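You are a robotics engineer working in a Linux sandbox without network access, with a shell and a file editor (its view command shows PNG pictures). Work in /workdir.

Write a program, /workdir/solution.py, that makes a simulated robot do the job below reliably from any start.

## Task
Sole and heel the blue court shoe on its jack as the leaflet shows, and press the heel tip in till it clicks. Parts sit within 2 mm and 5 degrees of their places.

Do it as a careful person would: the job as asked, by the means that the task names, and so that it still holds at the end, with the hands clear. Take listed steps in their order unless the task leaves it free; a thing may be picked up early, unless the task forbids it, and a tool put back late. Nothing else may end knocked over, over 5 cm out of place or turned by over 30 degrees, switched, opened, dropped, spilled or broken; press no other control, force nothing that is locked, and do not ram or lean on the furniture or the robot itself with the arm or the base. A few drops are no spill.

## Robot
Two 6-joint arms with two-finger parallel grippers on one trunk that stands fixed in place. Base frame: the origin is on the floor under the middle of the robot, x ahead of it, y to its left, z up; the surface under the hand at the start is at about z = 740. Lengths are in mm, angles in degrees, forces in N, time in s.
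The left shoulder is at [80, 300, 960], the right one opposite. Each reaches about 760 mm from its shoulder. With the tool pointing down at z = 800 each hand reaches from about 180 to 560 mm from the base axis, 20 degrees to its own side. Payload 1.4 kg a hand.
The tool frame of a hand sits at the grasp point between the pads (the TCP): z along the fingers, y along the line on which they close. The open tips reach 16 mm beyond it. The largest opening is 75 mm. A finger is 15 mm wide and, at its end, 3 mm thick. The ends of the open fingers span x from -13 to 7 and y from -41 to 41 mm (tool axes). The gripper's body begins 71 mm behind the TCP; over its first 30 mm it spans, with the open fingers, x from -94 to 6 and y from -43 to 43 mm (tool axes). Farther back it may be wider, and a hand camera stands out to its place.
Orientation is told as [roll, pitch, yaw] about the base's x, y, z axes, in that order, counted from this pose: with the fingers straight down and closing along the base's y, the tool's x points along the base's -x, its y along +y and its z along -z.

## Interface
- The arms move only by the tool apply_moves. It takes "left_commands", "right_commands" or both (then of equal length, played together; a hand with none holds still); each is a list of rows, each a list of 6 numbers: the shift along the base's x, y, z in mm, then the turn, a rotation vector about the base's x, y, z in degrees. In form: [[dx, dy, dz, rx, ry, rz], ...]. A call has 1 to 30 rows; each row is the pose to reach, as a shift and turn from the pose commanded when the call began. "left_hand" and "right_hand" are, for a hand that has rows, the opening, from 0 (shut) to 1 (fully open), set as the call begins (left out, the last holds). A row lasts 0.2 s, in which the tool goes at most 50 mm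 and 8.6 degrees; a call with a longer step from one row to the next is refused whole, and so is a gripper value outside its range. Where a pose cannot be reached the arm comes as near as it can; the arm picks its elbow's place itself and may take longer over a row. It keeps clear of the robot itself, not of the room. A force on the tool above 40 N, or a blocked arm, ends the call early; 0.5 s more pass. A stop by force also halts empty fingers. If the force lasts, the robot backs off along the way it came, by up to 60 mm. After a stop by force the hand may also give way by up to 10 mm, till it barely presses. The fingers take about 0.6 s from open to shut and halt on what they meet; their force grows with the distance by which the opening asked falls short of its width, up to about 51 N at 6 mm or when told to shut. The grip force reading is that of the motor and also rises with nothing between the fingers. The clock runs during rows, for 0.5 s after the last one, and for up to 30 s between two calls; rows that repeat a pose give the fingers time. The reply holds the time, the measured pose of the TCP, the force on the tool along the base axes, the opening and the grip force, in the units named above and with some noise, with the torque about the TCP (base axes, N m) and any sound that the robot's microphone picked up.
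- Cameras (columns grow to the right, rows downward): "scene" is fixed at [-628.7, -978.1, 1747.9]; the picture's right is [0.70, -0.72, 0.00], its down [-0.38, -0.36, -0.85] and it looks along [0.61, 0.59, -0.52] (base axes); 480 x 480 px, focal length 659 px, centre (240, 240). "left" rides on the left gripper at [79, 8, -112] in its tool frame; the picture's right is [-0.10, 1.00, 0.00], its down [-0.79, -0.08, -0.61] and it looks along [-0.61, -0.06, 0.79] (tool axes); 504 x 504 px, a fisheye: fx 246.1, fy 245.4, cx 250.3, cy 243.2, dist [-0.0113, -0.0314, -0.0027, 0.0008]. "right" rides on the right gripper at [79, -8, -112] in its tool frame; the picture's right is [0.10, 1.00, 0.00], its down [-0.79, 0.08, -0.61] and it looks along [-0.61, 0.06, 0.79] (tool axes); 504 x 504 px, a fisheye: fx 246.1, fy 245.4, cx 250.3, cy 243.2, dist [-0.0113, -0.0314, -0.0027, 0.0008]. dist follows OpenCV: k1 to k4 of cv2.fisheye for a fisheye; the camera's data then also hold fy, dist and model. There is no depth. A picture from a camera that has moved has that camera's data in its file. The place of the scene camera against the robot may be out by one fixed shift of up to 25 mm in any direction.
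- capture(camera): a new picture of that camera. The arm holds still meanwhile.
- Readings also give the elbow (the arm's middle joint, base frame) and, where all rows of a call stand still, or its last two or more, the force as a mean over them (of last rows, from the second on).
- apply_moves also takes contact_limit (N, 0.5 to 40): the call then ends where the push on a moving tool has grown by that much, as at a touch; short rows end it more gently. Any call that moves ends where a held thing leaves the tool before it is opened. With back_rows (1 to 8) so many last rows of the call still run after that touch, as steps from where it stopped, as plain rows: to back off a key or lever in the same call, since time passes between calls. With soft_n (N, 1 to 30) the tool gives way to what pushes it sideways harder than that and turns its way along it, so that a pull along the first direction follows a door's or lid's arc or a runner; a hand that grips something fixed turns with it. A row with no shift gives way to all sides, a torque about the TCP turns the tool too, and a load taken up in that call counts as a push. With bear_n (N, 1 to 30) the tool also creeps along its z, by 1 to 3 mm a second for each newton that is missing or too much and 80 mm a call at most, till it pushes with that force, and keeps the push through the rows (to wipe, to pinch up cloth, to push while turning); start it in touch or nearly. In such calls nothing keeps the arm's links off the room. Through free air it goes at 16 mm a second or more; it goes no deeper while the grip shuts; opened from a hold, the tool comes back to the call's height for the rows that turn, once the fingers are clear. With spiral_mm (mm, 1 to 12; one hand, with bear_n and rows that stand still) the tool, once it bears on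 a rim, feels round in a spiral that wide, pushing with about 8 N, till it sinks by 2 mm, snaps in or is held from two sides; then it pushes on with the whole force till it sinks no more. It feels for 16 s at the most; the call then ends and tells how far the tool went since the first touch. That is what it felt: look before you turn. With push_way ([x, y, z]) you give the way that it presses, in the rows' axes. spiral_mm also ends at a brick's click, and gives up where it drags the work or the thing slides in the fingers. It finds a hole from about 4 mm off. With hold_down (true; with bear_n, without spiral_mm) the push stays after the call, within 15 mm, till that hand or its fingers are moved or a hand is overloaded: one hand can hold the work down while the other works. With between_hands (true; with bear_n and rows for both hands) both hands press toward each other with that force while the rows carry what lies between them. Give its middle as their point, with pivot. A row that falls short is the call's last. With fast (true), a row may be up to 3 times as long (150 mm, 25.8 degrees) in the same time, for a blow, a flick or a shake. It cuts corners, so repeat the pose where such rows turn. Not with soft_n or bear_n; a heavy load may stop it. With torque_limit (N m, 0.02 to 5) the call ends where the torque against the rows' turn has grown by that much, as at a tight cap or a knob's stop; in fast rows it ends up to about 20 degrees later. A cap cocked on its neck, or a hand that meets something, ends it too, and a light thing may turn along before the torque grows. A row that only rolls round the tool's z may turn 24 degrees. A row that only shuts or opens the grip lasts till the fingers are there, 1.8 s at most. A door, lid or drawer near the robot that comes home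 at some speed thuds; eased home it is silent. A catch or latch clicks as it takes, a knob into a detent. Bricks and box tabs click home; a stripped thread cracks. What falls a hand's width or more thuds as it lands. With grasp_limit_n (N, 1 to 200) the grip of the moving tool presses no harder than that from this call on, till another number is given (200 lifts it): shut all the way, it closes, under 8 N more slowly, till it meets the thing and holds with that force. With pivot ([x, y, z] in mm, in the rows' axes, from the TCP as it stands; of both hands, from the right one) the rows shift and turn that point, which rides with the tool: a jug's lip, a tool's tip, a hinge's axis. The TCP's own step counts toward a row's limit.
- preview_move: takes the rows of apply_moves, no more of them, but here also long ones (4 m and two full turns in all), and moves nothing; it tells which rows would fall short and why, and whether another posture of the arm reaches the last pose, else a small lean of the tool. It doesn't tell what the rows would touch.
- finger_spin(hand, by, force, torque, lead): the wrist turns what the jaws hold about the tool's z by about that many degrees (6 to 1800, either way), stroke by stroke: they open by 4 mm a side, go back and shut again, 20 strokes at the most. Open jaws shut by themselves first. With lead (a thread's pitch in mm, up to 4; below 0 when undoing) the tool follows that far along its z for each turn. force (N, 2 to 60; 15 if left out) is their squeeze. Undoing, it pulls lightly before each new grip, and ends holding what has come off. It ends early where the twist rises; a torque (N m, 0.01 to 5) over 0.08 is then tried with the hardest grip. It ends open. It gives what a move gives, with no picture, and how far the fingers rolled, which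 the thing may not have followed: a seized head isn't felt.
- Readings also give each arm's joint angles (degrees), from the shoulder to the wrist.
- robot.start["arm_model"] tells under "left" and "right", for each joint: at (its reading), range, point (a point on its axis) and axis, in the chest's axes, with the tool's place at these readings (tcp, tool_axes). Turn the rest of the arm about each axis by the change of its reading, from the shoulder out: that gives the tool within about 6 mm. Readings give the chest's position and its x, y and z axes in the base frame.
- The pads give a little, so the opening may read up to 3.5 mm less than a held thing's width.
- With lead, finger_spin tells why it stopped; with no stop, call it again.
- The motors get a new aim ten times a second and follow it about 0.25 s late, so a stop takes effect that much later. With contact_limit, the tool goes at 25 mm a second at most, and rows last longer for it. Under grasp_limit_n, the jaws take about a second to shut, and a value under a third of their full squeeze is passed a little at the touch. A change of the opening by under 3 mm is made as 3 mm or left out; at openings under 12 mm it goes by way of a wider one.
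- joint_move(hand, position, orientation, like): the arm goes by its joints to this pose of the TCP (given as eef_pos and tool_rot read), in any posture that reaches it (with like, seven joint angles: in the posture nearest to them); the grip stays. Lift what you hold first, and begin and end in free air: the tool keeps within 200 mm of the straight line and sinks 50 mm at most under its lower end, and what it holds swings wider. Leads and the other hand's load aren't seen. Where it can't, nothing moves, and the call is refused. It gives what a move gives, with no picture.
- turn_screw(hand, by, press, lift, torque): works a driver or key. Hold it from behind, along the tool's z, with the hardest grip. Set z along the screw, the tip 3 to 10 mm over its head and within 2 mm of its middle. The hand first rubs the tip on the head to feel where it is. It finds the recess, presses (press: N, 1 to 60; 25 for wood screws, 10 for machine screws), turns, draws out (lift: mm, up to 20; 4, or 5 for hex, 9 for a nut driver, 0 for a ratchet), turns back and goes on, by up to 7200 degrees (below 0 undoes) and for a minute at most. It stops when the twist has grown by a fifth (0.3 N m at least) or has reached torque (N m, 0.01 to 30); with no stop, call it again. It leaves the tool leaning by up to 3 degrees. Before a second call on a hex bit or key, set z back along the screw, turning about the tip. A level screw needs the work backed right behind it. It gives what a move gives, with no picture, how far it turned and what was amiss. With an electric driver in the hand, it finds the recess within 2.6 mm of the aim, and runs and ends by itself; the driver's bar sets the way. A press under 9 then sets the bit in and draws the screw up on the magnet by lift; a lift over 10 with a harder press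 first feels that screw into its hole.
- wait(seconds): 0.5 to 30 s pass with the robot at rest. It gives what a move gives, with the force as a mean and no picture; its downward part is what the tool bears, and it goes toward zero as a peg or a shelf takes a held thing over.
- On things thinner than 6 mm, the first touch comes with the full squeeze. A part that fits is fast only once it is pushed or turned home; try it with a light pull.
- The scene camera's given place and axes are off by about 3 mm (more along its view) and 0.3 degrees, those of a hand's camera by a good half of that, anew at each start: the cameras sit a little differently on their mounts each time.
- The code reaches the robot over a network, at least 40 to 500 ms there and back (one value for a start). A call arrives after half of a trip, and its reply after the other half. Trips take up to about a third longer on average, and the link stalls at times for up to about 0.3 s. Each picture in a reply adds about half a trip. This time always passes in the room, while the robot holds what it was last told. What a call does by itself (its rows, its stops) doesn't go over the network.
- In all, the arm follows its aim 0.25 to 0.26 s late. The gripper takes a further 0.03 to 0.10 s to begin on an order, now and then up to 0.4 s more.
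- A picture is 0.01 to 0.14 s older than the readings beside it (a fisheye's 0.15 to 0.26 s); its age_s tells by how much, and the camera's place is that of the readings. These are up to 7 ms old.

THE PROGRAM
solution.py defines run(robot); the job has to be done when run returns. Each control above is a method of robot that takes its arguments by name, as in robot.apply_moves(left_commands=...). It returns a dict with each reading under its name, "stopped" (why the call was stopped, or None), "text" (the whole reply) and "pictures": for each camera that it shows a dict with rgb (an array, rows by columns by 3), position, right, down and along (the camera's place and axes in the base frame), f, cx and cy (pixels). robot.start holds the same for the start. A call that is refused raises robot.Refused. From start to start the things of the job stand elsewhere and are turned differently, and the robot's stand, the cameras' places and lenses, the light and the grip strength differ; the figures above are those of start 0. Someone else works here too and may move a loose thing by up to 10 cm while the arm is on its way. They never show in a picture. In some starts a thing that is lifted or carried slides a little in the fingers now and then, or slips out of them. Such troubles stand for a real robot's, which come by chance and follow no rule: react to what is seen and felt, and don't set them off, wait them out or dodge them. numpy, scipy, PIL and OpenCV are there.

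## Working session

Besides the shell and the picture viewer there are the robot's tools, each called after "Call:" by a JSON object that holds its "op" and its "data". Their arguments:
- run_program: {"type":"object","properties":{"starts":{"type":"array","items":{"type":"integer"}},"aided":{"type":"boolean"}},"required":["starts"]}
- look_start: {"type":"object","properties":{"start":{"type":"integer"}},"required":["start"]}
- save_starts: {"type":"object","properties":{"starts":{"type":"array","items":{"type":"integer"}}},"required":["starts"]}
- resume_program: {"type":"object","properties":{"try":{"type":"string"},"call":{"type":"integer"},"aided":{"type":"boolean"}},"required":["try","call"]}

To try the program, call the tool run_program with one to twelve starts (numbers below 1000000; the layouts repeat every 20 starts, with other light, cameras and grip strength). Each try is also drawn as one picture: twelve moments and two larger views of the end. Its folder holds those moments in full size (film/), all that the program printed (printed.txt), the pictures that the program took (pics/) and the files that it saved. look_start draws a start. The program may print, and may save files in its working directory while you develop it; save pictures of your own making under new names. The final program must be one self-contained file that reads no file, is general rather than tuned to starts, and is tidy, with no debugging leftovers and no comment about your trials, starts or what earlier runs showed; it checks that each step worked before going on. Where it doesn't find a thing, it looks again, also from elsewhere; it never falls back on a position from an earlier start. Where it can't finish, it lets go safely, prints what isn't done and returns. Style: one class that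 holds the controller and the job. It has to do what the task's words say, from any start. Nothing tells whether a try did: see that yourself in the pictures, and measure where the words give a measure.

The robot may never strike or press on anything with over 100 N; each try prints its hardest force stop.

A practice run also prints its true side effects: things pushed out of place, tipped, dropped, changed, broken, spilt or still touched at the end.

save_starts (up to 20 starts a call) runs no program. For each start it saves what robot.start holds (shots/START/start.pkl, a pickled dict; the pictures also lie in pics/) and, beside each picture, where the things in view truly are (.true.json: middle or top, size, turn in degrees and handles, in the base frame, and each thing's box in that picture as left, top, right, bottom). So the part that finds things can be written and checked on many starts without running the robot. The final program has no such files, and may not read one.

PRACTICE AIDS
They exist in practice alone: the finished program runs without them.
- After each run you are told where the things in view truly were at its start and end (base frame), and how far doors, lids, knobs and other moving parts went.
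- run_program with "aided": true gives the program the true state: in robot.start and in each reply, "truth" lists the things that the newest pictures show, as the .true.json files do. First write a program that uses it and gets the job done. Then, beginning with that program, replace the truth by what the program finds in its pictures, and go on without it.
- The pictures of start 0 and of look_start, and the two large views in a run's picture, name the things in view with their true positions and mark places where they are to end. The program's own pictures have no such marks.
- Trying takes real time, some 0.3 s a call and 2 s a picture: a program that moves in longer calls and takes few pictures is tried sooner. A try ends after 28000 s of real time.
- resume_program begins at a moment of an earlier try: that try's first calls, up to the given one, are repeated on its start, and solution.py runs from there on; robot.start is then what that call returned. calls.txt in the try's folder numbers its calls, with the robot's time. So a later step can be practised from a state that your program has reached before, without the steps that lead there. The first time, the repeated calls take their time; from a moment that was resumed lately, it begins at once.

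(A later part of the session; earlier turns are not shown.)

```bash
cd /workdir; wc runs/012_start*/trace.txt; head -150 runs/012_start17/trace.txt | cut -c1-230
```

```text
  126  1703  9061 runs/012_start0/trace.txt
  111  1534  8245 runs/012_start12/trace.txt
  361  6502 33094 runs/012_start17/trace.txt
   61   496  2846 runs/012_start4/trace.txt
  659 10235 53246 total
1  travel l [415 85 990] True 0.0s
2  look l  |  0.0s
2  detect shoe score 0.81 q 0.82 at [428 14 871] t1 h2 0.7s
3  travel l [451 84 1007] True 0.0s
4  look l sho 0.86/277 |  0.1s
5  travel l [449 74 948] True 0.0s
6  look l sho 0.83/332 |  0.1s
7  travel l [446 6 946] True 0.0s
8  look l sho 0.84/327 |  0.1s
9  travel l [456 226 855] True 0.0s
10  look l  |  0.0s
10  detect sole score 0.95 q 0.98 at [402 164 782] t0 h-6 0.2s
10  detect shank score 0.85 q 0.85 at [450 238 779] t0 h-6 0.3s
11  travel l [413 154 886] True 0.0s
12  look l sho 0.88/148 sol 0.96/314 sha 0.82/124 |  0.1s
13  travel l [469 193 873] True 0.0s
14  look l sho 0.84/164 sol 0.83/259 sha 0.92/200 |  0.1s
15  travel l [416 201 859] True 0.0s
16  look l sol 0.85/274 sha 0.97/177 |  0.1s
17  travel l [340 300 970] True 0.0s
18  travel r [454 -49 986] True 0.0s
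19  look r sho 0.88/283 |  0.2s
20  travel r [468 -20 911] True 0.0s
21  look r sho 0.90/359 |  0.1s
22  travel r [430 9 954] True 0.0s
23  look r sho 0.87/345 |  0.1s
24  travel r [444 -124 861] True 0.0s
25  look r sho 0.85/196 |  0.1s
25  detect cork score 0.91 q 0.98 at [354 -93 759] t1 h1 0.0s
25  detect tread score 0.69 q 0.78 at [484 -91 760] t1 h1 0.3s
25  detect plate score 0.85 q 0.90 at [423 -180 760] t2 h2 0.2s
25  detect holder score 0.77 q 0.86 at [345 -184 750] t3 h1 0.1s
25  detect heel score 0.79 q 0.90 at [499 -178 763] t1 h2 0.6s
26  travel r [371 -124 835] True 0.0s
27  look r sho 0.80/59 hee 0.96/34 tre 0.81/19 cor 0.97/141 pla 0.83/79 hol 0.85/48 |  0.2s
28  travel r [472 -181 852] True 0.0s
29  look r sho 0.78/179 hee 0.92/121 tre 0.75/103 cor 0.88/106 pla 0.86/102 hol 0.87/45 |  0.3s
29  detect tip score 0.51 q 0.58 at [529 -261 744] t18 h150 1.4s
30  travel r [428 -179 843] True 0.0s
31  look r sho 0.85/239 hee 0.89/92 tre 0.78/96 cor 0.87/107 pla 0.81/95 hol 0.88/51 |  0.2s
31  detect tip score 0.42 q 0.45 at [526 -259 752] t24 h144 1.6s
32  travel r [340 -300 970] True 0.0s
32 checkpoint
32 MOUNT shank clock 50.6 real 70
33  travel r [340 -300 970] True 0.0s
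33 PICK shank left way [0.34 0.00 -0.94] close [0.00 1.00 0.00] width 23.9
34  travel l [474 235 820] True 0.0s
35  look l sho 0.67/104 sol 0.89/201 sha 0.94/191 | at [450.0 237.5 779.1] t0.0 h-6.4 0.1s
36   glide l [-2.5 -1.5 -2.3] b [0.03 -0.29 -0.02 -0.28 0.08 0.01]
37  look l sho 0.68/77 sol 0.93/186 sha 0.92/193 | at [450.0 237.5 779.1] t0.0 h-6.4 0.1s
38   glide l [-0.7 -0.2 -1.2] b [0.04 -0.27 -0.23 0.00 0.04 0.00]
39  look l sho 0.68/68 sol 0.94/180 sha 0.90/192 | at [450.0 237.5 779.1] t0.0 h-6.4 0.1s
40  fingers l 34.9 -> 35.0 0.0
41   glide l [-0.1 -0.5 1.2] b [0.04 -0.23 -0.16 -0.12 -0.01 0.04]
42   glide l [0.9 0.1 2.1] b [0.02 -0.09 -0.25 0.02 -0.05 0.04]
43   glide l [1.3 0.5 2.0] b [-0.01 -0.05 -0.13 -0.10 -0.06 0.04]
44   glide l [0.4 1.5 1.4] b [-0.05 0.06 -0.21 -0.02 -0.06 0.04]
45   glide l [0.5 -1.1 1.6] b [-0.03 0.12 -0.14 -0.09 -0.06 0.00]
46   glide l [1.0 -0.2 1.5] b [-0.02 0.15 -0.06 -0.14 -0.06 -0.03]
47   glide l [0.7 -0.7 1.5] b [-0.00 0.27 -0.15 0.00 -0.07 -0.00]
48   glide l [0.5 -0.7 1.3] b [0.03 0.36 -0.22 0.10 -0.04 0.06]
49   glide l [-1.9 0.2 0.5] b [0.03 0.44 -0.29 0.03 -0.08 0.02]
50  look l sho 0.60/57 sol 0.91/208 sha 0.89/189 | at [450.0 237.5 779.1] t0.0 h-6.4 0.1s
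51  fingers l 0.0 -> 22.4 50.4
52   slide l [0.0 0.0 35.0] miss [-0.4 0.9 -2.8] F [-0.2 -0.3 -2.0]
53  look l sho 0.70/84 sol 0.91/206 sha 0.84/165 | inhand [1.4 0.0 -1.4] [0.3 0.2 -0.2] 0.1s
53 FIT shank
54  travel l [482 27 927] True 0.6s
55  look l sho 0.83/193 sol 0.80/113 tre 0.78/85 cor 0.91/18 sha 0.76/165 | inhand [1.4 0.0 -1.4] [0.4 0.2 -0.3] off [2.9 1.8 72.2 2.6 1.7 70.9] r[-0.2 -0.8 0.1] 0.4s
56   glide l [-2.7 0.3 -2.7] b [-0.04 0.04 -0.45 -0.13 0.23 0.02]
57  travel r [462 -52 874] True 0.0s
58  look l sho 0.83/184 sol 0.78/132 tre 0.81/93 cor 0.89/19 sha 0.83/165 | inhand [1.5 0.0 -1.4] [0.3 0.3 -0.2] off [-2.2 1.5 50.5 -2.1 1.2 51.1] r[0.5 0.4 0.0] 0.2s
59  look r sho 0.90/337 tre 0.80/77 cor 0.97/111 hol 0.82/37 sha 0.88/178 | inhand [1.5 0.0 -1.4] [0.1 0.3 -0.1] off [-2.2 1.5 50.5 -2.0 1.2 51.1] r[0.4 0.4 0.1] 0.2s
60   slide l [2.1 -1.3 -1.9] miss [-0.2 -0.4 -1.3] F [-1.6 1.0 -1.2]
61  look l sho 0.83/183 sol 0.71/125 tre 0.83/94 cor 0.90/18 pla 0.87/42 sha 0.83/165 | inhand [1.5 0.0 -1.4] [0.1 0.3 -0.1] off [-0.2 -0.6 47.6 -0.2 -0.3 47.6] r[-0.2 0.0 -0.1] 0.2s
62  look r sho 0.90/322 tre 0.84/77 cor 0.97/111 hol 0.82/37 sha 0.86/178 | inhand [1.5 0.0 -1.4] [0.1 0.3 -0.2] off [-0.2 -0.7 47.6 -0.2 -0.3 47.7] r[-0.2 0.0 -0.2] 0.2s
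63   glide l [-1.4 -1.5 -2.8] b [-0.01 -0.01 -0.66 0.06 0.08 -0.04]
64   glide l [-0.7 -1.7 -2.6] b [0.04 -0.10 -0.69 0.16 0.03 -0.01]
65   glide l [-0.5 -0.6 -0.9] b [0.06 -0.20 -0.56 0.06 0.01 0.02]
66   glide l [-0.7 -0.3 -1.8] b [0.08 -0.16 -0.76 0.23 0.03 0.05]
67   glide l [-0.3 -0.5 -3.1] b [0.10 -0.38 -0.56 0.09 0.00 0.08]
68   glide l [0.1 0.2 -3.5] b [0.10 -0.62 -0.35 -0.03 0.01 0.07]
69   glide l [-0.7 1.3 -3.0] b [0.06 -0.61 -0.61 0.13 -0.02 0.04]
70   glide l [-0.9 1.4 -0.8] b [0.04 -0.58 -0.70 0.12 -0.02 0.00]
71   glide l [0.5 0.3 0.9] b [0.02 -0.51 -0.77 0.22 -0.05 -0.07]
72  look l sho 0.82/182 sol 0.69/122 tre 0.84/95 cor 0.88/15 pla 0.87/40 sha 0.83/165 | inhand [1.4 0.0 -1.4] [0.1 0.5 -0.3] off [0.6 0.0 45.4 0.4 0.5 44.7] r[-0.1 -0.4 -0.3] 0.2s
73  look r sho 0.88/317 tre 0.85/74 cor 0.97/111 hol 0.82/37 sha 0.85/178 | inhand [1.5 0.0 -1.4] [0.2 0.5 -0.4] off [0.7 -0.0 45.5 0.4 0.5 44.7] r[0.1 -0.5 -0.3] 0.2s
74   slide l [-0.5 -0.2 -8.4] miss [0.1 0.5 -0.8] F [0.7 -1.4 0.4]
75  look l sho 0.80/210 sol 0.77/128 tre 0.83/93 cor 0.87/13 pla 0.87/40 sha 0.83/158 | inhand [1.4 0.0 -1.4] [0.2 0.5 -0.3] off [-0.2 0.2 35.9 -0.2 0.4 36.0] r[-0.1 0.1 -0.1] 0.2s
76  look r sho 0.87/287 tre 0.84/74 cor 0.97/111 hol 0.79/37 sha 0.82/167 | inhand [1.3 0.0 -1.3] [0.1 0.5 -0.3] off [-0.3 0.2 35.9 -0.2 0.4 36.0] r[-0.1 0.1 -0.1] 0.3s
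77   slide l [0.2 -0.3 -20.2] miss [-0.6 -0.1 0.3] F [1.6 -0.6 1.0]
78  look l sho 0.79/231 sol 0.72/129 hee 0.92/70 tre 0.81/82 pla 0.86/33 sha 0.80/146 | inhand [1.3 0.0 -1.3] [0.0 0.5 -0.2] off [-0.4 0.6 15.9 -0.4 0.2 16.0] r[-0.1 0.0 0.2] 0.4s
79  look r sho 0.88/227 tre 0.87/74 cor 0.97/112 hol 0.82/37 sha 0.77/156 | inhand [1.3 0.0 -1.3] [0.0 0.5 -0.2] off [-0.4 0.5 15.9 -0.3 0.2 16.0] r[-0.0 0.1 0.2] 0.3s
80   glide l [0.1 -0.9 3.1] b [0.01 -0.44 -0.67 0.15 -0.03 0.01]
81   glide l [-0.4 -0.2 0.9] b [0.03 -0.26 -0.95 0.38 0.00 0.04]
82  look l sho 0.80/237 sol 0.79/129 hee 0.90/71 tre 0.83/77 pla 0.85/31 sha 0.79/148 | inhand [1.3 0.0 -1.3] [-0.0 0.5 -0.3] off [-0.2 -0.1 12.2 -0.4 -0.1 11.6] r[-0.3 -0.4 0.1] 0.4s
83  look r sho 0.89/219 tre 0.86/74 cor 0.97/112 hol 0.82/37 sha 0.85/151 | inhand [1.3 0.0 -1.3] [0.0 0.5 -0.3] off [-0.2 -0.1 12.2 -0.4 -0.2 11.6] r[-0.2 -0.4 0.1] 0.2s
84   slide l [0.3 0.1 -8.3] miss [-0.6 -1.2 0.4] F [-3.0 1.5 0.4]
85  look l sho 0.72/252 sol 0.81/131 hee 0.93/71 tre 0.79/71 pla 0.85/29 sha 0.80/144 | inhand [1.4 0.0 -1.2] [-0.1 0.6 -0.2] off [0.0 -0.5 4.5 -0.0 -0.6 4.3] r[-0.2 -0.1 0.1] 0.4s
86  look r sho 0.91/230 tre 0.81/73 cor 0.97/112 hol 0.82/37 sha 0.84/137 | inhand [1.4 -0.1 -1.1] [0.0 0.6 -0.3] off [-0.1 -0.4 4.7 -0.1 -0.5 4.4] r[-0.0 -0.1 0.1] 0.2s
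87   slide l [0.1 0.4 -6.6] miss [0.9 -0.1 3.0] F [-0.7 -0.3 1.2]
88  look l sho 0.76/268 sol 0.67/132 hee 0.92/72 tre 0.75/66 pla 0.84/28 sha 0.74/135 | inhand [1.4 -0.0 -1.1] [-0.1 0.7 -0.2] off [0.6 -0.5 1.3 0.5 -0.7 1.0] r[-0.3 -0.2 0.1] 0.3s
89  look r sho 0.92/259 tre 0.82/73 cor 0.97/112 hol 0.82/37 sha 0.77/129 | inhand [1.4 -0.1 -1.0] [-0.0 0.7 -0.2] off [0.5 -0.5 1.3 0.4 -0.6 1.0] r[-0.2 -0.2 0.1] 0.3s
90  fingers l 32.4 -> 32.3 0.0
91   slide l [0.0 0.0 40.0] miss [1.4 -0.7 10.0] F [-0.1 0.0 -0.6]
92  look l sho 0.83/268 sol 0.77/115 tre 0.84/95 cor 0.89/16 pla 0.89/40 sha 0.78/167 | at [460.2 26.2 863.6] t1.0 h1.4 off [0.6 0.0 0.6 0.4 -0.2 -0.0] r[-0.9 -0.4 0.4] 0.4s
93  look r sho 0.91/298 tre 0.83/73 cor 0.97/112 hol 0.83/37 sha 0.79/180 | at [460.1 26.2 863.7] t0.3 h1.2 off [0.4 0.1 0.7 0.3 -0.2 0.2] r[-0.2 -0.3 0.2] 0.3s
94   slide l [0.0 0.0 25.0] miss [1.0 0.0 8.5] F [-3.6 1.9 -1.7]
94 checkpoint
94 MOUNT cork clock 144.3 real 231
95  travel l [340 300 970] True 0.0s
95 PICK cork right way [0.17 -0.01 -0.98] close [0.05 1.00 0.00] width 58.0
96  travel r [368 -92 817] True 0.3s
97  look r sho 0.75/44 hee 0.86/23 tre 0.79/89 pla 0.83/54 hol 0.87/55 cor 0.88/147 | at [354.7 -92.9 758.8] t0.1 h1.0 0.2s
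98   glide r [-1.9 -2.1 -2.8] b [0.19 -0.35 -0.31 0.03 0.24 0.21]
99  look r sho 0.65/14 hee 0.89/14 tre 0.79/49 pla 0.77/34 hol 0.89/60 cor 0.86/152 | at [354.7 -92.8 758.8] t0.1 h1.1 0.2s
100   glide r [0.5 0.5 0.3] b [0.14 -0.39 -0.20 -0.04 0.14 0.19]
101  look r tre 0.73/43 pla 0.77/31 hol 0.87/63 cor 0.87/155 | at [354.7 -92.8 758.8] t0.1 h1.1 0.1s
102  fingers r 69.0 -> 69.2 0.0
103   glide r [-0.7 0.7 -0.4] b [0.09 -0.38 -0.25 -0.02 0.11 0.11]
104  look r sol 0.76/26 tre 0.64/23 pla 0.74/25 hol 0.89/65 cor 0.85/156 | at [354.7 -92.8 758.8] t0.1 h1.1 0.1s
105  fingers r 0.0 -> 56.6 49.9
106   slide r [0.0 0.0 35.0] miss [2.9 1.0 4.5] F [0.0 -0.3 -0.3]
107  look r sho 0.52/45 hee 0.81/15 tre 0.76/89 pla 0.83/76 hol 0.87/56 cor 0.82/148 | inhand [1.0 -0.3 0.8] [1.1 0.2 0.6] 0.3s
107 FIT cork
108  travel r [361 27 933] True 0.1s
109  look r sho 0.75/146 sha 0.69/41 cor 0.73/148 | inhand [1.0 -0.3 0.8] [1.1 0.1 0.6] off [-1.5 -0.7 39.2 -1.5 -0.9 39.3] r[0.2 -0.1 -0.4] 0.3s
110   glide r [-0.0 -1.0 -2.4] b [-0.07 -0.20 -0.25 0.03 -0.23 0.15]
111  travel l [398 112 900] True 0.0s
112  look l sho 0.83/160 sol 0.96/183 sha 0.82/89 cor 0.85/75 | inhand [1.0 -0.3 0.7] [1.2 0.1 0.6] off [-0.9 -1.2 19.6 -0.9 -1.1 19.5] r[-0.4 0.2 0.2] 0.2s
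113  look r sho 0.76/144 sol 0.89/218 sha 0.65/56 cor 0.81/148 | inhand [0.9 -0.4 0.8] [1.2 0.0 0.6] off [-0.9 -1.5 19.4 -0.9 -1.4 19.2] r[-0.5 0.2 0.2] 0.3s
114   slide r [0.8 1.3 -1.0] miss [-0.8 0.7 1.9] F [1.8 1.9 -0.1]
115  look l sho 0.84/159 sol 0.96/182 sha 0.81/88 cor 0.83/76 | inhand [0.9 -0.4 0.9] [1.2 0.1 0.6] off [-1.0 1.1 20.2 -1.0 0.9 20.2] r[0.5 -0.0 -0.3] 0.2s
116  look r sho 0.74/142 sol 0.87/218 sha 0.59/54 cor 0.78/149 | inhand [0.8 -0.4 0.9] [1.2 0.0 0.6] off [-0.9 1.0 20.3 -0.9 0.9 20.3] r[0.5 -0.0 -0.3] 0.3s
117   glide r [0.6 -0.5 0.7] b [-0.04 -0.19 -0.29 0.03 -0.12 0.09]
118   glide r [0.4 -1.5 -1.7] b [0.03 -0.20 -0.39 0.08 -0.07 0.13]
119   glide r [0.7 0.1 0.3] b [0.07 -0.26 -0.28 0.01 -0.02 0.13]
120   glide r [-0.2 0.6 0.2] b [0.05 -0.32 -0.17 -0.07 -0.01 0.10]
121  look l sho 0.85/152 sol 0.96/182 sha 0.85/81 cor 0.83/75 | inhand [0.8 -0.4 0.9] [1.2 0.0 0.7] off [-0.3 0.5 14.1 -0.3 0.5 14.1] r[0.0 0.1 -0.0] 0.2s
122  look r sho 0.75/139 sol 0.91/221 sha 0.72/63 cor 0.77/150 | inhand [0.8 -0.4 0.9] [1.2 0.0 0.7] off [-0.4 0.2 13.9 -0.4 0.3 13.8] r[-0.0 0.1 0.0] 0.3s
123   slide r [0.4 -0.3 -7.5] miss [-1.1 0.8 2.3] F [2.3 2.1 0.2]
124  look l sho 0.81/151 sol 0.96/182 sha 0.87/77 cor 0.71/72 | inhand [1.0 -0.4 0.9] [1.1 0.1 0.8] off [-0.6 0.4 8.7 -0.6 0.5 8.7] r[-0.3 0.0 0.2] 0.3s
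125  look r sho 0.73/127 sol 0.88/223 sha 0.74/67 cor 0.67/149 | inhand [0.7 -0.5 0.7] [1.1 -0.1 0.8] off [-0.6 0.5 8.8 -0.6 0.5 8.7] r[-0.2 0.2 0.1] 0.4s
126   slide r [0.5 -0.6 -10.7] miss [0.0 0.1 6.2] F [2.5 1.7 1.0]
127  look l sho 0.75/137 sol 0.96/182 sha 0.86/74 cor 0.79/68 | inhand [0.7 -0.5 0.7] [0.9 0.0 0.8] off [-0.2 0.5 3.8 -0.2 0.5 4.1] r[0.5 -0.6 -0.0] 0.3s
128  look r sho 0.73/153 sol 0.89/225 sha 0.72/76 cor 0.76/138 | inhand [0.7 -0.4 0.7] [1.0 0.1 0.7] off [-0.2 0.5 3.7 -0.2 0.5 4.1] r[0.5 -0.7 0.0] 0.3s
129  fingers r 66.6 -> 66.9 0.0
130   slide r [0.0 0.0 40.0] miss [-0.4 0.5 1.0] F [-1.1 -2.3 -0.8]
131  look l sho 0.77/161 sol 0.97/182 sha 0.86/92 cor 0.89/111 | at [347.5 27.4 886.1] t0.5 h1.6 off [-0.3 1.2 1.1 -0.3 1.5 1.4] r[0.1 -0.5 0.5] 0.2s
132  look r sho 0.75/200 sha 0.71/82 cor 0.82/137 | at [347.6 26.3 885.0] t0.5 h1.4 off [-0.3 0.2 0.1 -0.3 0.4 0.3] r[-0.4 -0.3 0.3] 0.3s
```

View /workdir/runs/012_start17/film.png

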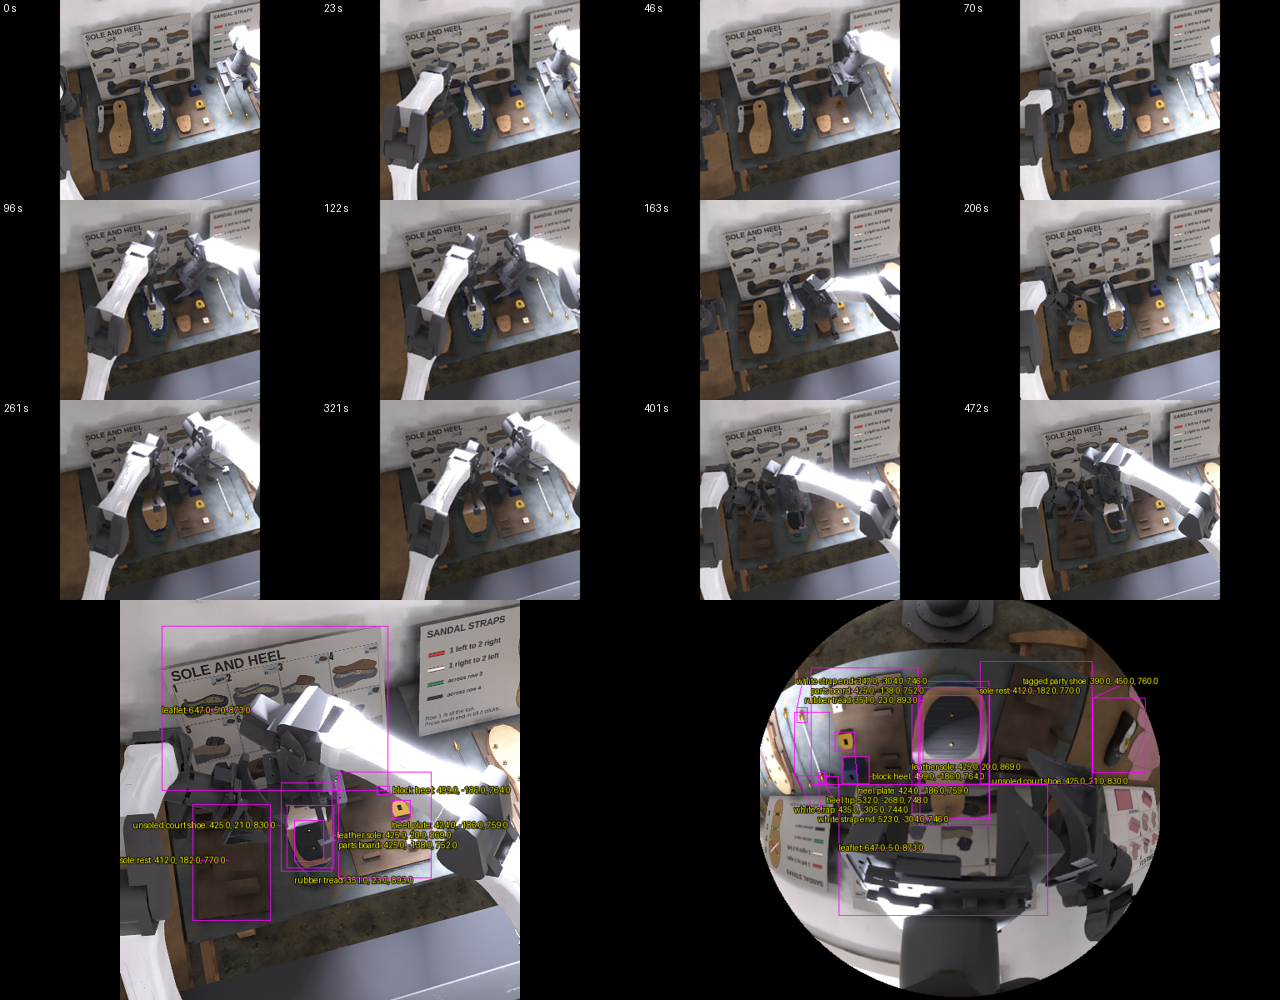

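```bash
cd /workdir; sed -n '150,361p' runs/012_start17/trace.txt | sed -e 's/ b \[.*//' -e 's/ look \(.\) .*\(... [0-9.]*\/[0-9]*\) |/ look \1 \2 |/' -e 's/ [0-9.]*s$//' | grep -v 'look r sol' | cut -c1-150 | head -190
```

```text
132  look r cor 0.82/137 | at [347.6 26.3 885.0] t0.5 h1.4 off [-0.3 0.2 0.1 -0.3 0.4 0.3] r[-0.4 -0.3 0.3]
133   slide r [0.0 0.0 25.0] miss [0.2 1.4 0.1] F [-1.2 -2.7 -2.1]
133 checkpoint
133 MOUNT sole clock 203.1 real 346
134  travel r [340 -300 970] True
134 PICK sole left way [0.26 0.02 -0.97] close [-0.10 1.00 0.00] width 54.1
135  travel l [435 155 825] True
136  look l sol 0.97/260 | at [401.8 162.7 781.5] t0.2 h-6.4
137   glide l [-2.6 -0.7 -2.8]
138  look l sol 0.96/263 | at [401.8 162.7 781.5] t0.2 h-6.4
139   glide l [-0.9 0.1 0.8]
140  look l sol 0.94/260 | at [401.8 162.7 781.6] t0.2 h-6.4
141  fingers l 65.1 -> 64.6 0.2
142   glide l [-1.0 0.4 -1.7]
143  look l sol 0.92/255 | at [401.8 162.7 781.6] t0.1 h-6.4
144  fingers l 0.0 -> 54.3 50.3
145   slide l [0.0 0.0 35.0] miss [1.6 -0.2 0.8] F [-0.2 0.6 -0.8]
146  look l sol 0.91/254 | inhand [1.5 0.4 1.6] [0.1 0.1 -0.2]
146 FIT sole
147  travel l [453 24 929] True
148  look l sol 0.86/259 | inhand [1.7 0.4 1.3] [0.6 3.6 0.0] off [-1.3 0.7 70.8 -3.6 -0.3 58.2] r[0.4 -4.0 0.2]
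149   glide l [-2.8 0.4 -2.3]
150  travel r [433 -89 962] True
151  look l sol 0.87/259 | inhand [1.7 0.4 1.2] [0.7 3.6 -0.0] off [-3.3 0.6 48.9 -3.0 0.7 49.9] r[0.6 0.3 -0.2]
153   slide l [3.3 -0.5 -3.0] miss [0.3 1.3 -2.7] F [2.7 -2.2 -0.9]
154  look l sol 0.87/259 | inhand [1.7 0.4 1.3] [0.7 3.7 -0.0] off [-0.0 1.3 43.2 0.1 1.3 43.9] r[0.2 0.2 -0.0]
156   glide l [2.3 0.0 2.8]
157   glide l [0.0 0.9 -1.7]
158   glide l [0.7 0.9 -1.3]
159   glide l [1.1 1.0 -0.2]
160   glide l [0.4 0.3 -1.1]
161  look l sol 0.86/260 | inhand [1.7 0.3 1.2] [0.7 3.7 -0.0] off [0.3 0.8 40.2 0.4 0.2 40.8] r[-0.1 0.2 0.2]
163   glide l [0.3 0.7 -1.4]
164   glide l [-0.5 1.0 1.0]
165   glide l [-0.4 -0.5 -0.9]
166   glide l [0.3 0.1 2.0]
167   glide l [-1.3 0.2 -2.1]
168   glide l [-0.6 -0.2 1.4]
169  look l sol 0.87/260 | inhand [1.7 0.3 1.2] [0.7 3.7 0.0] off [-0.5 -0.0 42.9 -0.4 0.4 43.3] r[0.1 0.1 -0.2]
171   slide l [0.6 -0.2 -9.0] miss [-0.5 -1.0 0.9] F [2.2 -1.2 -0.6]
172  look l sol 0.86/259 | inhand [1.7 0.4 1.2] [0.8 3.8 -0.0] off [-0.1 -0.5 35.1 -0.1 -0.8 35.1] r[0.2 -0.0 0.1]
174   slide l [0.1 0.5 -19.4] miss [-0.3 -0.9 0.0] F [1.8 -1.7 -0.7]
175  look l sol 0.86/242 | inhand [1.7 0.3 1.2] [0.8 3.8 0.0] off [-0.0 -0.4 15.9 -0.1 -0.2 15.7] r[0.1 -0.0 -0.1]
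177   glide l [0.4 -0.3 -0.2]
178   glide l [0.2 -0.3 -0.7]
179  look l sol 0.85/243 | inhand [1.7 0.3 1.3] [0.7 3.8 0.0] off [-0.3 -0.4 10.2 -0.2 0.2 10.5] r[0.0 0.1 -0.2]
181   slide l [0.3 0.3 -6.3] miss [-0.1 -0.1 6.4] F [3.0 -2.4 4.6]
182  look l sol 0.85/243 | inhand [1.7 0.3 1.3] [0.7 3.9 0.0] off [-0.2 -0.4 10.4 -0.4 -0.1 9.7] r[-0.1 -0.2 -0.1]
184   slide l [0.0 0.0 8.0] miss [0.1 -0.7 2.7] F [-2.0 1.1 -1.1]
185  look l sol 0.86/242 | inhand [1.7 0.3 1.2] [0.7 3.8 0.0] off [0.4 -0.7 21.5 0.0 -0.3 19.7] r[-0.3 -0.6 -0.1]
187   glide l [0.1 -0.1 -0.8]
188  look l sol 0.85/243 | inhand [1.7 0.3 1.3] [0.7 3.8 0.0] off [-0.3 -0.4 10.5 -0.4 -0.1 10.2] r[-0.1 -0.1 -0.1]
190   slide l [0.3 0.3 -6.7] miss [0.1 0.1 6.4] F [1.9 -1.8 4.3]
191  look l sol 0.86/243 | inhand [1.7 0.3 1.3] [0.8 3.9 0.0] off [-0.1 -0.4 10.4 -0.2 0.0 9.9] r[-0.1 -0.2 -0.1]
193   slide l [0.0 0.0 8.0] miss [0.3 -0.4 0.9] F [-1.0 1.3 -1.0]
194  look l sol 0.86/243 | inhand [1.7 0.3 1.2] [0.8 3.8 0.0] off [0.2 -0.5 19.2 0.1 -0.3 18.9] r[-0.1 -0.1 -0.0]
196   glide l [-0.7 -0.0 -1.0]
197   glide l [-0.3 -0.4 -1.1]
198   glide l [-0.4 -0.4 -0.9]
199  look l sol 0.85/244 | inhand [1.7 0.3 1.3] [0.7 3.9 0.1] off [-0.4 -0.2 10.1 -0.3 -0.2 10.6] r[0.1 0.1 -0.0]
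201   slide l [0.3 0.2 -6.6] miss [-0.2 0.1 6.6] F [2.4 -2.1 1.9]
202  look l sol 0.85/243 | inhand [1.7 0.3 1.3] [0.7 3.9 0.1] off [-0.2 -0.2 10.9 -0.5 -0.1 9.3] r[-0.2 -0.5 -0.0]
204   slide l [0.0 0.0 8.0] miss [0.4 -0.2 3.7] F [-1.5 0.3 -1.8]
205  look l sol 0.86/249 | inhand [1.7 0.3 1.3] [0.8 3.8 0.1] off [0.6 -0.4 22.7 0.2 -0.0 21.0] r[-0.4 -0.5 -0.0]
207   glide l [-0.1 -0.0 -0.7]
208  look l sol 0.84/244 | inhand [1.7 0.3 1.3] [0.7 3.9 0.1] off [-0.4 -0.2 10.4 -0.4 0.2 10.6] r[0.0 0.1 -0.1]
210   slide l [0.4 0.1 -6.6] miss [-0.3 0.1 6.4] F [1.4 -1.1 3.8]
211  look l sol 0.85/244 | inhand [1.7 0.3 1.3] [0.7 3.9 0.1] off [-0.2 -0.1 10.5 -0.4 -0.3 9.5] r[0.0 -0.3 0.1]
213   slide l [0.0 0.0 8.0] miss [-0.2 -0.1 1.4] F [-1.4 0.3 -0.6]
214  look l sol 0.87/247 | inhand [1.7 0.3 1.2] [0.7 3.8 0.1] off [-0.3 0.1 19.7 -0.5 -0.3 19.0] r[-0.0 -0.2 0.1]
216   glide l [-0.6 0.2 -0.8]
217   glide l [-0.4 0.5 -0.1]
218   glide l [-0.3 0.3 -1.1]
219  look l sol 0.85/243 | inhand [1.7 0.3 1.3] [0.7 3.9 0.1] off [-0.6 0.3 10.1 -0.6 0.1 10.0] r[0.2 -0.0 0.0]
221   slide l [0.6 -0.2 -6.1] miss [-0.6 -0.5 3.2] F [-1.7 0.4 0.6]
222  look l sol 0.83/246 | inhand [1.7 0.3 1.2] [0.7 3.9 0.1] off [-0.2 0.1 7.3 -0.3 -0.3 7.2] r[-0.0 -0.0 0.1]
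224   slide l [0.0 0.0 8.0] miss [-0.1 -1.0 0.1] F [-0.6 -0.1 -0.8]
225  look l sol 0.85/244 | inhand [1.7 0.3 1.2] [0.8 3.9 0.1] off [0.0 -0.2 15.5 -0.1 -0.7 14.9] r[0.1 -0.2 0.1]
227   glide l [0.0 -0.5 1.9]
228   glide l [-0.0 0.3 -2.7]
229   glide l [0.0 -0.2 0.1]
230  look l sol 0.85/244 | inhand [1.7 0.3 1.3] [0.8 4.0 0.1] off [-0.5 -0.3 11.4 -0.5 -0.1 11.5] r[0.0 0.0 -0.1]
232   slide l [0.5 0.4 -7.5] miss [-0.6 -0.2 6.4] F [0.9 -1.1 2.2]
233  look l sol 0.85/243 | inhand [1.7 0.3 1.4] [0.7 4.0 0.1] off [-0.5 -0.3 10.4 -0.5 -0.2 10.4] r[0.1 -0.0 -0.1]
235   slide l [0.0 0.0 8.0] miss [-0.2 -0.7 4.1] F [-1.4 0.0 -0.9]
236  look l sol 0.87/244 | inhand [1.7 0.4 1.3] [0.8 3.9 0.1] off [-0.5 -0.6 22.4 -0.5 -0.4 22.3] r[0.1 -0.1 -0.1]
238   slide l [0.5 0.4 -24.6] miss [-0.1 -0.5 12.0] F [2.7 -2.4 6.4]
239  look l sol 0.86/244 | inhand [1.7 0.3 1.3] [0.8 4.0 0.1] off [-0.1 -0.6 10.3 -0.3 -0.3 9.3] r[-0.0 -0.3 -0.1]
241  fingers l 64.0 -> 64.2 0.0
242   slide l [0.0 0.0 40.0] miss [0.5 -0.3 1.5] F [-2.2 2.1 -0.7]
243  look l sol 0.92/255 | at [420.6 27.6 868.6] t0.5 h1.3 off [0.1 0.9 0.6 -0.0 0.0 0.3] r[-0.4 -0.1 0.4]
245   slide l [0.0 0.0 25.0] miss [0.4 0.3 2.5] F [-3.2 2.0 -0.6]
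245 checkpoint
245 MOUNT tread clock 347.0 real 651
246  travel l [340 300 970] True
246 PICK tread right way [0.09 -0.00 -1.00] close [0.05 1.00 0.00] width 58.1
247  travel r [493 -91 818] True
248  look r tre 0.82/144 | at [484.2 -90.9 759.6] t0.3 h1.0
249   glide r [-1.1 -1.9 -3.9]
250  look r tre 0.84/158 | at [484.3 -90.9 759.6] t0.3 h0.9
251   glide r [-0.0 -0.1 2.0]
252  look r tre 0.78/161 | at [484.3 -91.0 759.6] t0.3 h0.9
253  fingers r 69.1 -> 68.8 0.0
254   glide r [1.0 1.1 1.8]
255   glide r [-1.2 1.1 -1.0]
256   glide r [-0.0 1.2 1.1]
257   glide r [0.6 0.9 1.1]
258   glide r [-1.9 -0.5 -2.9]
259   glide r [1.3 1.1 1.7]
260   glide r [-1.2 -0.3 -2.8]
261   glide r [-0.5 0.6 1.8]
262   glide r [-0.6 -0.0 -1.1]
263   glide r [-1.4 -0.6 0.2]
264  look r tre 0.73/163 | at [484.3 -91.0 759.6] t0.3 h0.9
265  fingers r 0.0 -> 57.0 50.3
266   slide r [0.0 0.0 35.0] miss [2.7 0.1 0.9] F [0.8 -0.4 -1.4]
267  look r tre 0.70/154 | inhand [1.4 -0.3 0.6] [-1.2 0.2 0.2]
267 FIT tread
268  travel r [354 27 935] True
269  look r tre 0.74/143 | inhand [1.5 -0.2 0.6] [-1.4 0.5 0.3] off [-1.4 -0.2 31.1 -1.4 -0.2 31.4] r[-0.2 -0.4 0.1]
270   glide r [-0.6 -0.7 -5.2]
271  travel l [395 110 914] True
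272  look l tre 0.77/84 | inhand [1.1 -0.3 0.5] [-2.1 0.0 0.1] off [-1.4 -0.7 11.6 -1.4 -0.9 11.0] r[-1.3 1.0 -0.4]
273  look r tre 0.82/143 | inhand [1.5 -0.2 0.5] [-1.9 0.2 0.4] off [-1.9 -0.2 11.5 -1.9 -0.2 11.0] r[-1.0 0.9 0.0]
274   slide r [1.6 -0.1 0.6] miss [-1.2 0.6 2.7] F [0.0 0.2 -1.5]
275  look l tre 0.60/80 | inhand [1.6 -0.6 2.3] [1.2 0.9 0.1] off [-1.3 0.9 16.3 -1.4 1.2 16.8] r[3.3 -0.9 0.5]
276  look r tre 0.75/143 | inhand [1.2 -0.2 1.0] [-1.2 0.7 0.5] off [-1.5 0.3 15.3 -1.6 0.8 15.6] r[0.9 -0.6 0.7]
277   glide r [1.2 -0.7 1.8]
278   glide r [0.8 -1.2 -1.2]
279   glide r [0.5 -0.7 1.1]
280   glide r [0.4 -0.4 -0.3]
281  look l tre 0.81/85 | inhand [1.3 -0.2 0.6] [-1.4 0.3 0.5] off [0.6 -0.4 6.5 0.6 -0.6 6.2] r[-0.2 0.4 -0.3]
282  look r tre 0.82/143 | inhand [1.4 -0.2 0.5] [-1.3 0.4 0.4] off [0.9 -0.9 6.5 0.9 -1.1 6.2] r[-0.2 0.4 -0.4]
283   glide r [1.1 0.3 2.2]
284   glide r [-0.0 -0.5 -0.3]
285  look l tre 0.76/86 | inhand [1.5 -0.2 0.4] [-1.5 0.3 0.5] off [-0.0 -0.6 6.6 -0.0 -0.6 6.5] r[-0.2 0.2 -0.0]
286  look r tre 0.82/143 | inhand [1.5 -0.2 0.4] [-1.5 0.4 0.4] off [0.1 -0.5 6.6 0.1 -0.6 6.6] r[-0.1 0.1 -0.1]
287   slide r [-0.1 0.5 -6.8] miss [-0.2 -0.2 3.2] F [0.9 1.1 -0.4]
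288  look l tre 0.88/74 | inhand [1.5 -0.2 0.5] [-1.3 0.2 0.4] off [-0.2 -0.2 3.2 -0.2 -0.1 3.1] r[0.3 0.1 0.1]
289  look r tre 0.76/144 | inhand [1.5 -0.3 0.4] [-1.4 0.3 0.4] off [0.0 -0.3 3.2 0.0 -0.2 3.2] r[0.2 -0.0 0.1]
290   slide r [0.0 0.0 8.0] miss [1.3 0.7 0.4] F [-1.6 -0.8 -1.3]
291  look l re! 0.44/87 | inhand [1.5 -0.3 0.4] [-1.4 0.3 0.4] off [1.4 0.4 11.5 1.4 0.5 11.7] r[0.5 -0.3 0.2]
292  look r tre 0.78/143 | inhand [1.5 -0.3 0.4] [-1.4 0.4 0.4] off [1.2 0.8 11.6 1.2 0.9 11.8] r[0.5 -0.4 0.2]
293   glide r [-0.0 -0.2 0.4]
294  look l tre 0.80/85 | inhand [1.5 -0.2 -0.1] [-2.2 0.1 0.4] off [0.1 -0.3 7.3 0.1 -0.3 7.2] r[-0.7 0.2 0.0]
295  look r tre 0.80/144 | inhand [1.8 -0.3 0.0] [-2.0 0.3 0.5] off [0.3 -0.3 7.3 0.3 -0.3 7.2] r[-0.5 0.0 0.0]
296   slide r [-0.3 0.1 -7.5] miss [0.4 -0.2 2.8] F [1.0 1.6 -0.9]
297  look l tre 0.87/75 | inhand [1.1 -0.2 0.3] [-1.9 0.2 -0.3] off [-0.2 0.0 2.8 -0.2 -0.4 2.9] r[0.2 -0.1 -0.8]
298  look r tre 0.74/152 | inhand [1.6 -0.4 0.3] [-1.7 0.3 0.8] off [-0.0 -0.1 2.7 -0.0 0.1 2.9] r[0.3 -0.3 0.3]
299   slide r [0.0 0.0 8.0] miss [0.6 -0.5 -2.0] F [0.8 -0.3 -0.5]
300  look l re! 0.43/85 | inhand [1.6 -0.4 0.3] [-1.7 0.3 0.8] off [0.6 -0.6 8.8 0.6 -0.5 8.9] r[0.3 -0.3 0.2]
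301  look r tre 0.81/147 | inhand [1.6 -0.4 0.2] [-1.7 0.4 0.7] off [-0.0 -0.1 8.7 -0.0 -0.0 8.9] r[0.4 -0.3 0.2]
302   glide r [0.4 0.0 2.2]
303   glide r [-0.6 0.0 0.1]
304  look l tre 0.79/83 | inhand [1.8 -0.3 0.1] [-2.3 0.1 0.8] off [-0.3 -0.1 7.4 -0.3 -0.2 7.3] r[-0.7 0.2 -0.1]
305  look r tre 0.80/149 | inhand [1.7 -0.4 0.1] [-2.0 0.2 0.7] off [0.1 -0.6 7.3 0.1 -0.8 7.3] r[-0.5 0.1 -0.3]
306   slide r [-0.1 0.6 -7.5] miss [-0.4 0.6 4.8] F [0.0 -0.3 -0.6]
307  look l tre 0.80/84 | inhand [1.6 -0.4 0.2] [-2.6 0.0 0.6] off [-0.6 0.7 4.7 -0.6 0.8 4.7] r[-0.1 0.0 0.2]
308  look r tre 0.79/152 | inhand [1.7 -0.4 0.1] [-2.3 0.2 0.7] off [-0.4 0.6 4.6 -0.4 0.8 4.7] r[0.3 -0.2 0.3]
309   slide r [0.0 0.0 8.0] miss [1.6 0.4 2.2] F [-1.4 -0.5 -0.6]
310  look l tre 0.53/86 | inhand [1.6 -0.4 0.2] [-2.1 0.3 0.7] off [1.2 1.2 14.8 1.2 1.3 15.1] r[0.7 -0.6 0.2]
311  look r tre 0.75/153 | inhand [1.7 -0.4 0.1] [-2.0 0.4 0.8] off [0.9 1.7 14.7 0.9 1.9 15.1] r[0.8 -0.7 0.4]
312   glide r [-0.2 -0.0 -0.6]
313  look l tre 0.75/85 | inhand [1.6 -0.4 -0.0] [-2.6 0.0 0.7] off [-0.3 0.0 6.8 -0.3 -0.1 6.5] r[-0.5 0.4 -0.2]
314  look r tre 0.78/151 | inhand [1.7 -0.4 0.0] [-2.2 0.3 0.6] off [-0.3 -0.1 6.7 -0.3 -0.2 6.5] r[-0.2 0.2 -0.2]
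315   slide r [0.3 0.1 -6.8] miss [0.3 0.8 3.7] F [1.4 1.8 0.5]
316  look l tre 0.85/75 | inhand [1.7 -0.4 0.1] [-2.4 0.2 0.7] off [0.4 0.7 3.5 0.4 0.9 3.6] r[0.1 -0.0 0.4]
317  look r tre 0.73/153 | inhand [1.7 -0.4 0.1] [-2.1 0.3 0.7] off [0.6 0.3 3.5 0.6 0.5 3.6] r[0.3 -0.2 0.4]
318   slide r [0.0 0.0 8.0] miss [1.2 0.9 0.9] F [-2.0 -1.4 -1.6]
319  look l tre 0.51/88 | inhand [1.7 -0.4 0.1] [-2.0 0.4 0.7] off [1.8 1.3 12.3 1.8 1.5 12.6] r[0.7 -0.5 0.3]
320  look r tre 0.77/152 | inhand [1.7 -0.4 0.1] [-2.0 0.5 0.8] off [1.6 1.3 12.2 1.6 1.5 12.6] r[0.7 -0.6 0.4]
321   glide r [-0.1 0.2 0.4]
322  look l tre 0.53/87 | inhand [1.6 -0.4 0.1] [-2.0 0.5 0.8] off [-0.2 0.3 7.8 -0.2 0.3 7.7] r[0.1 0.1 0.0]
323  look r tre 0.80/149 | inhand [1.7 -0.4 0.1] [-1.9 0.5 0.7] off [-0.2 0.4 7.8 -0.2 0.4 7.7] r[0.2 0.0 -0.0]
324   slide r [0.2 -0.3 -7.9] miss [-0.7 0.9 2.8] F [0.6 -1.0 1.9]
325  look l tre 0.82/75 | inhand [1.7 -0.4 0.0] [-1.8 0.3 0.7] off [-0.6 0.9 2.7 -0.6 1.0 2.5] r[0.3 0.2 0.1]
326  look r tre 0.74/152 | inhand [1.8 -0.4 0.0] [-1.8 0.3 0.6] off [-0.2 0.6 2.6 -0.2 0.6 2.5] r[0.4 0.2 0.0]
327   slide r [0.1 -0.6 -4.5] miss [-0.1 0.5 4.5] F [1.7 1.4 3.6]
328  look l tre 0.81/73 | inhand [1.8 -0.4 0.0] [-1.8 0.2 0.6] off [-0.1 0.6 2.6 -0.1 0.6 2.5] r[0.3 0.1 -0.0]
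329  look r tre 0.74/153 | inhand [1.8 -0.4 0.0] [-1.8 0.2 0.6] off [-0.1 0.6 2.5 -0.1 0.6 2.5] r[0.3 0.1 0.0]
330  fingers r 66.6 -> 66.9 0.1
331   slide r [0.0 0.0 40.0] miss [-0.5 1.2 1.3] F [-1.7 -2.3 -0.4]
332  look l tre 0.69/88 | at [347.2 30.2 895.6] t0.1 h1.0 off [0.7 3.2 3.9 0.7 3.2 3.9] r[0.1 -0.0 -0.0]
333  look r tre 0.87/139 | at [346.1 28.4 891.7] t1.5 h0.9 off [-0.4 1.5 -0.4 -0.4 1.4 0.5] r[0.7 -1.4 -0.1]
334   slide r [0.0 0.0 25.0] miss [0.3 -0.3 -0.3] F [-2.7 -2.4 -0.7]
334 END clock 472.3 real 872
```

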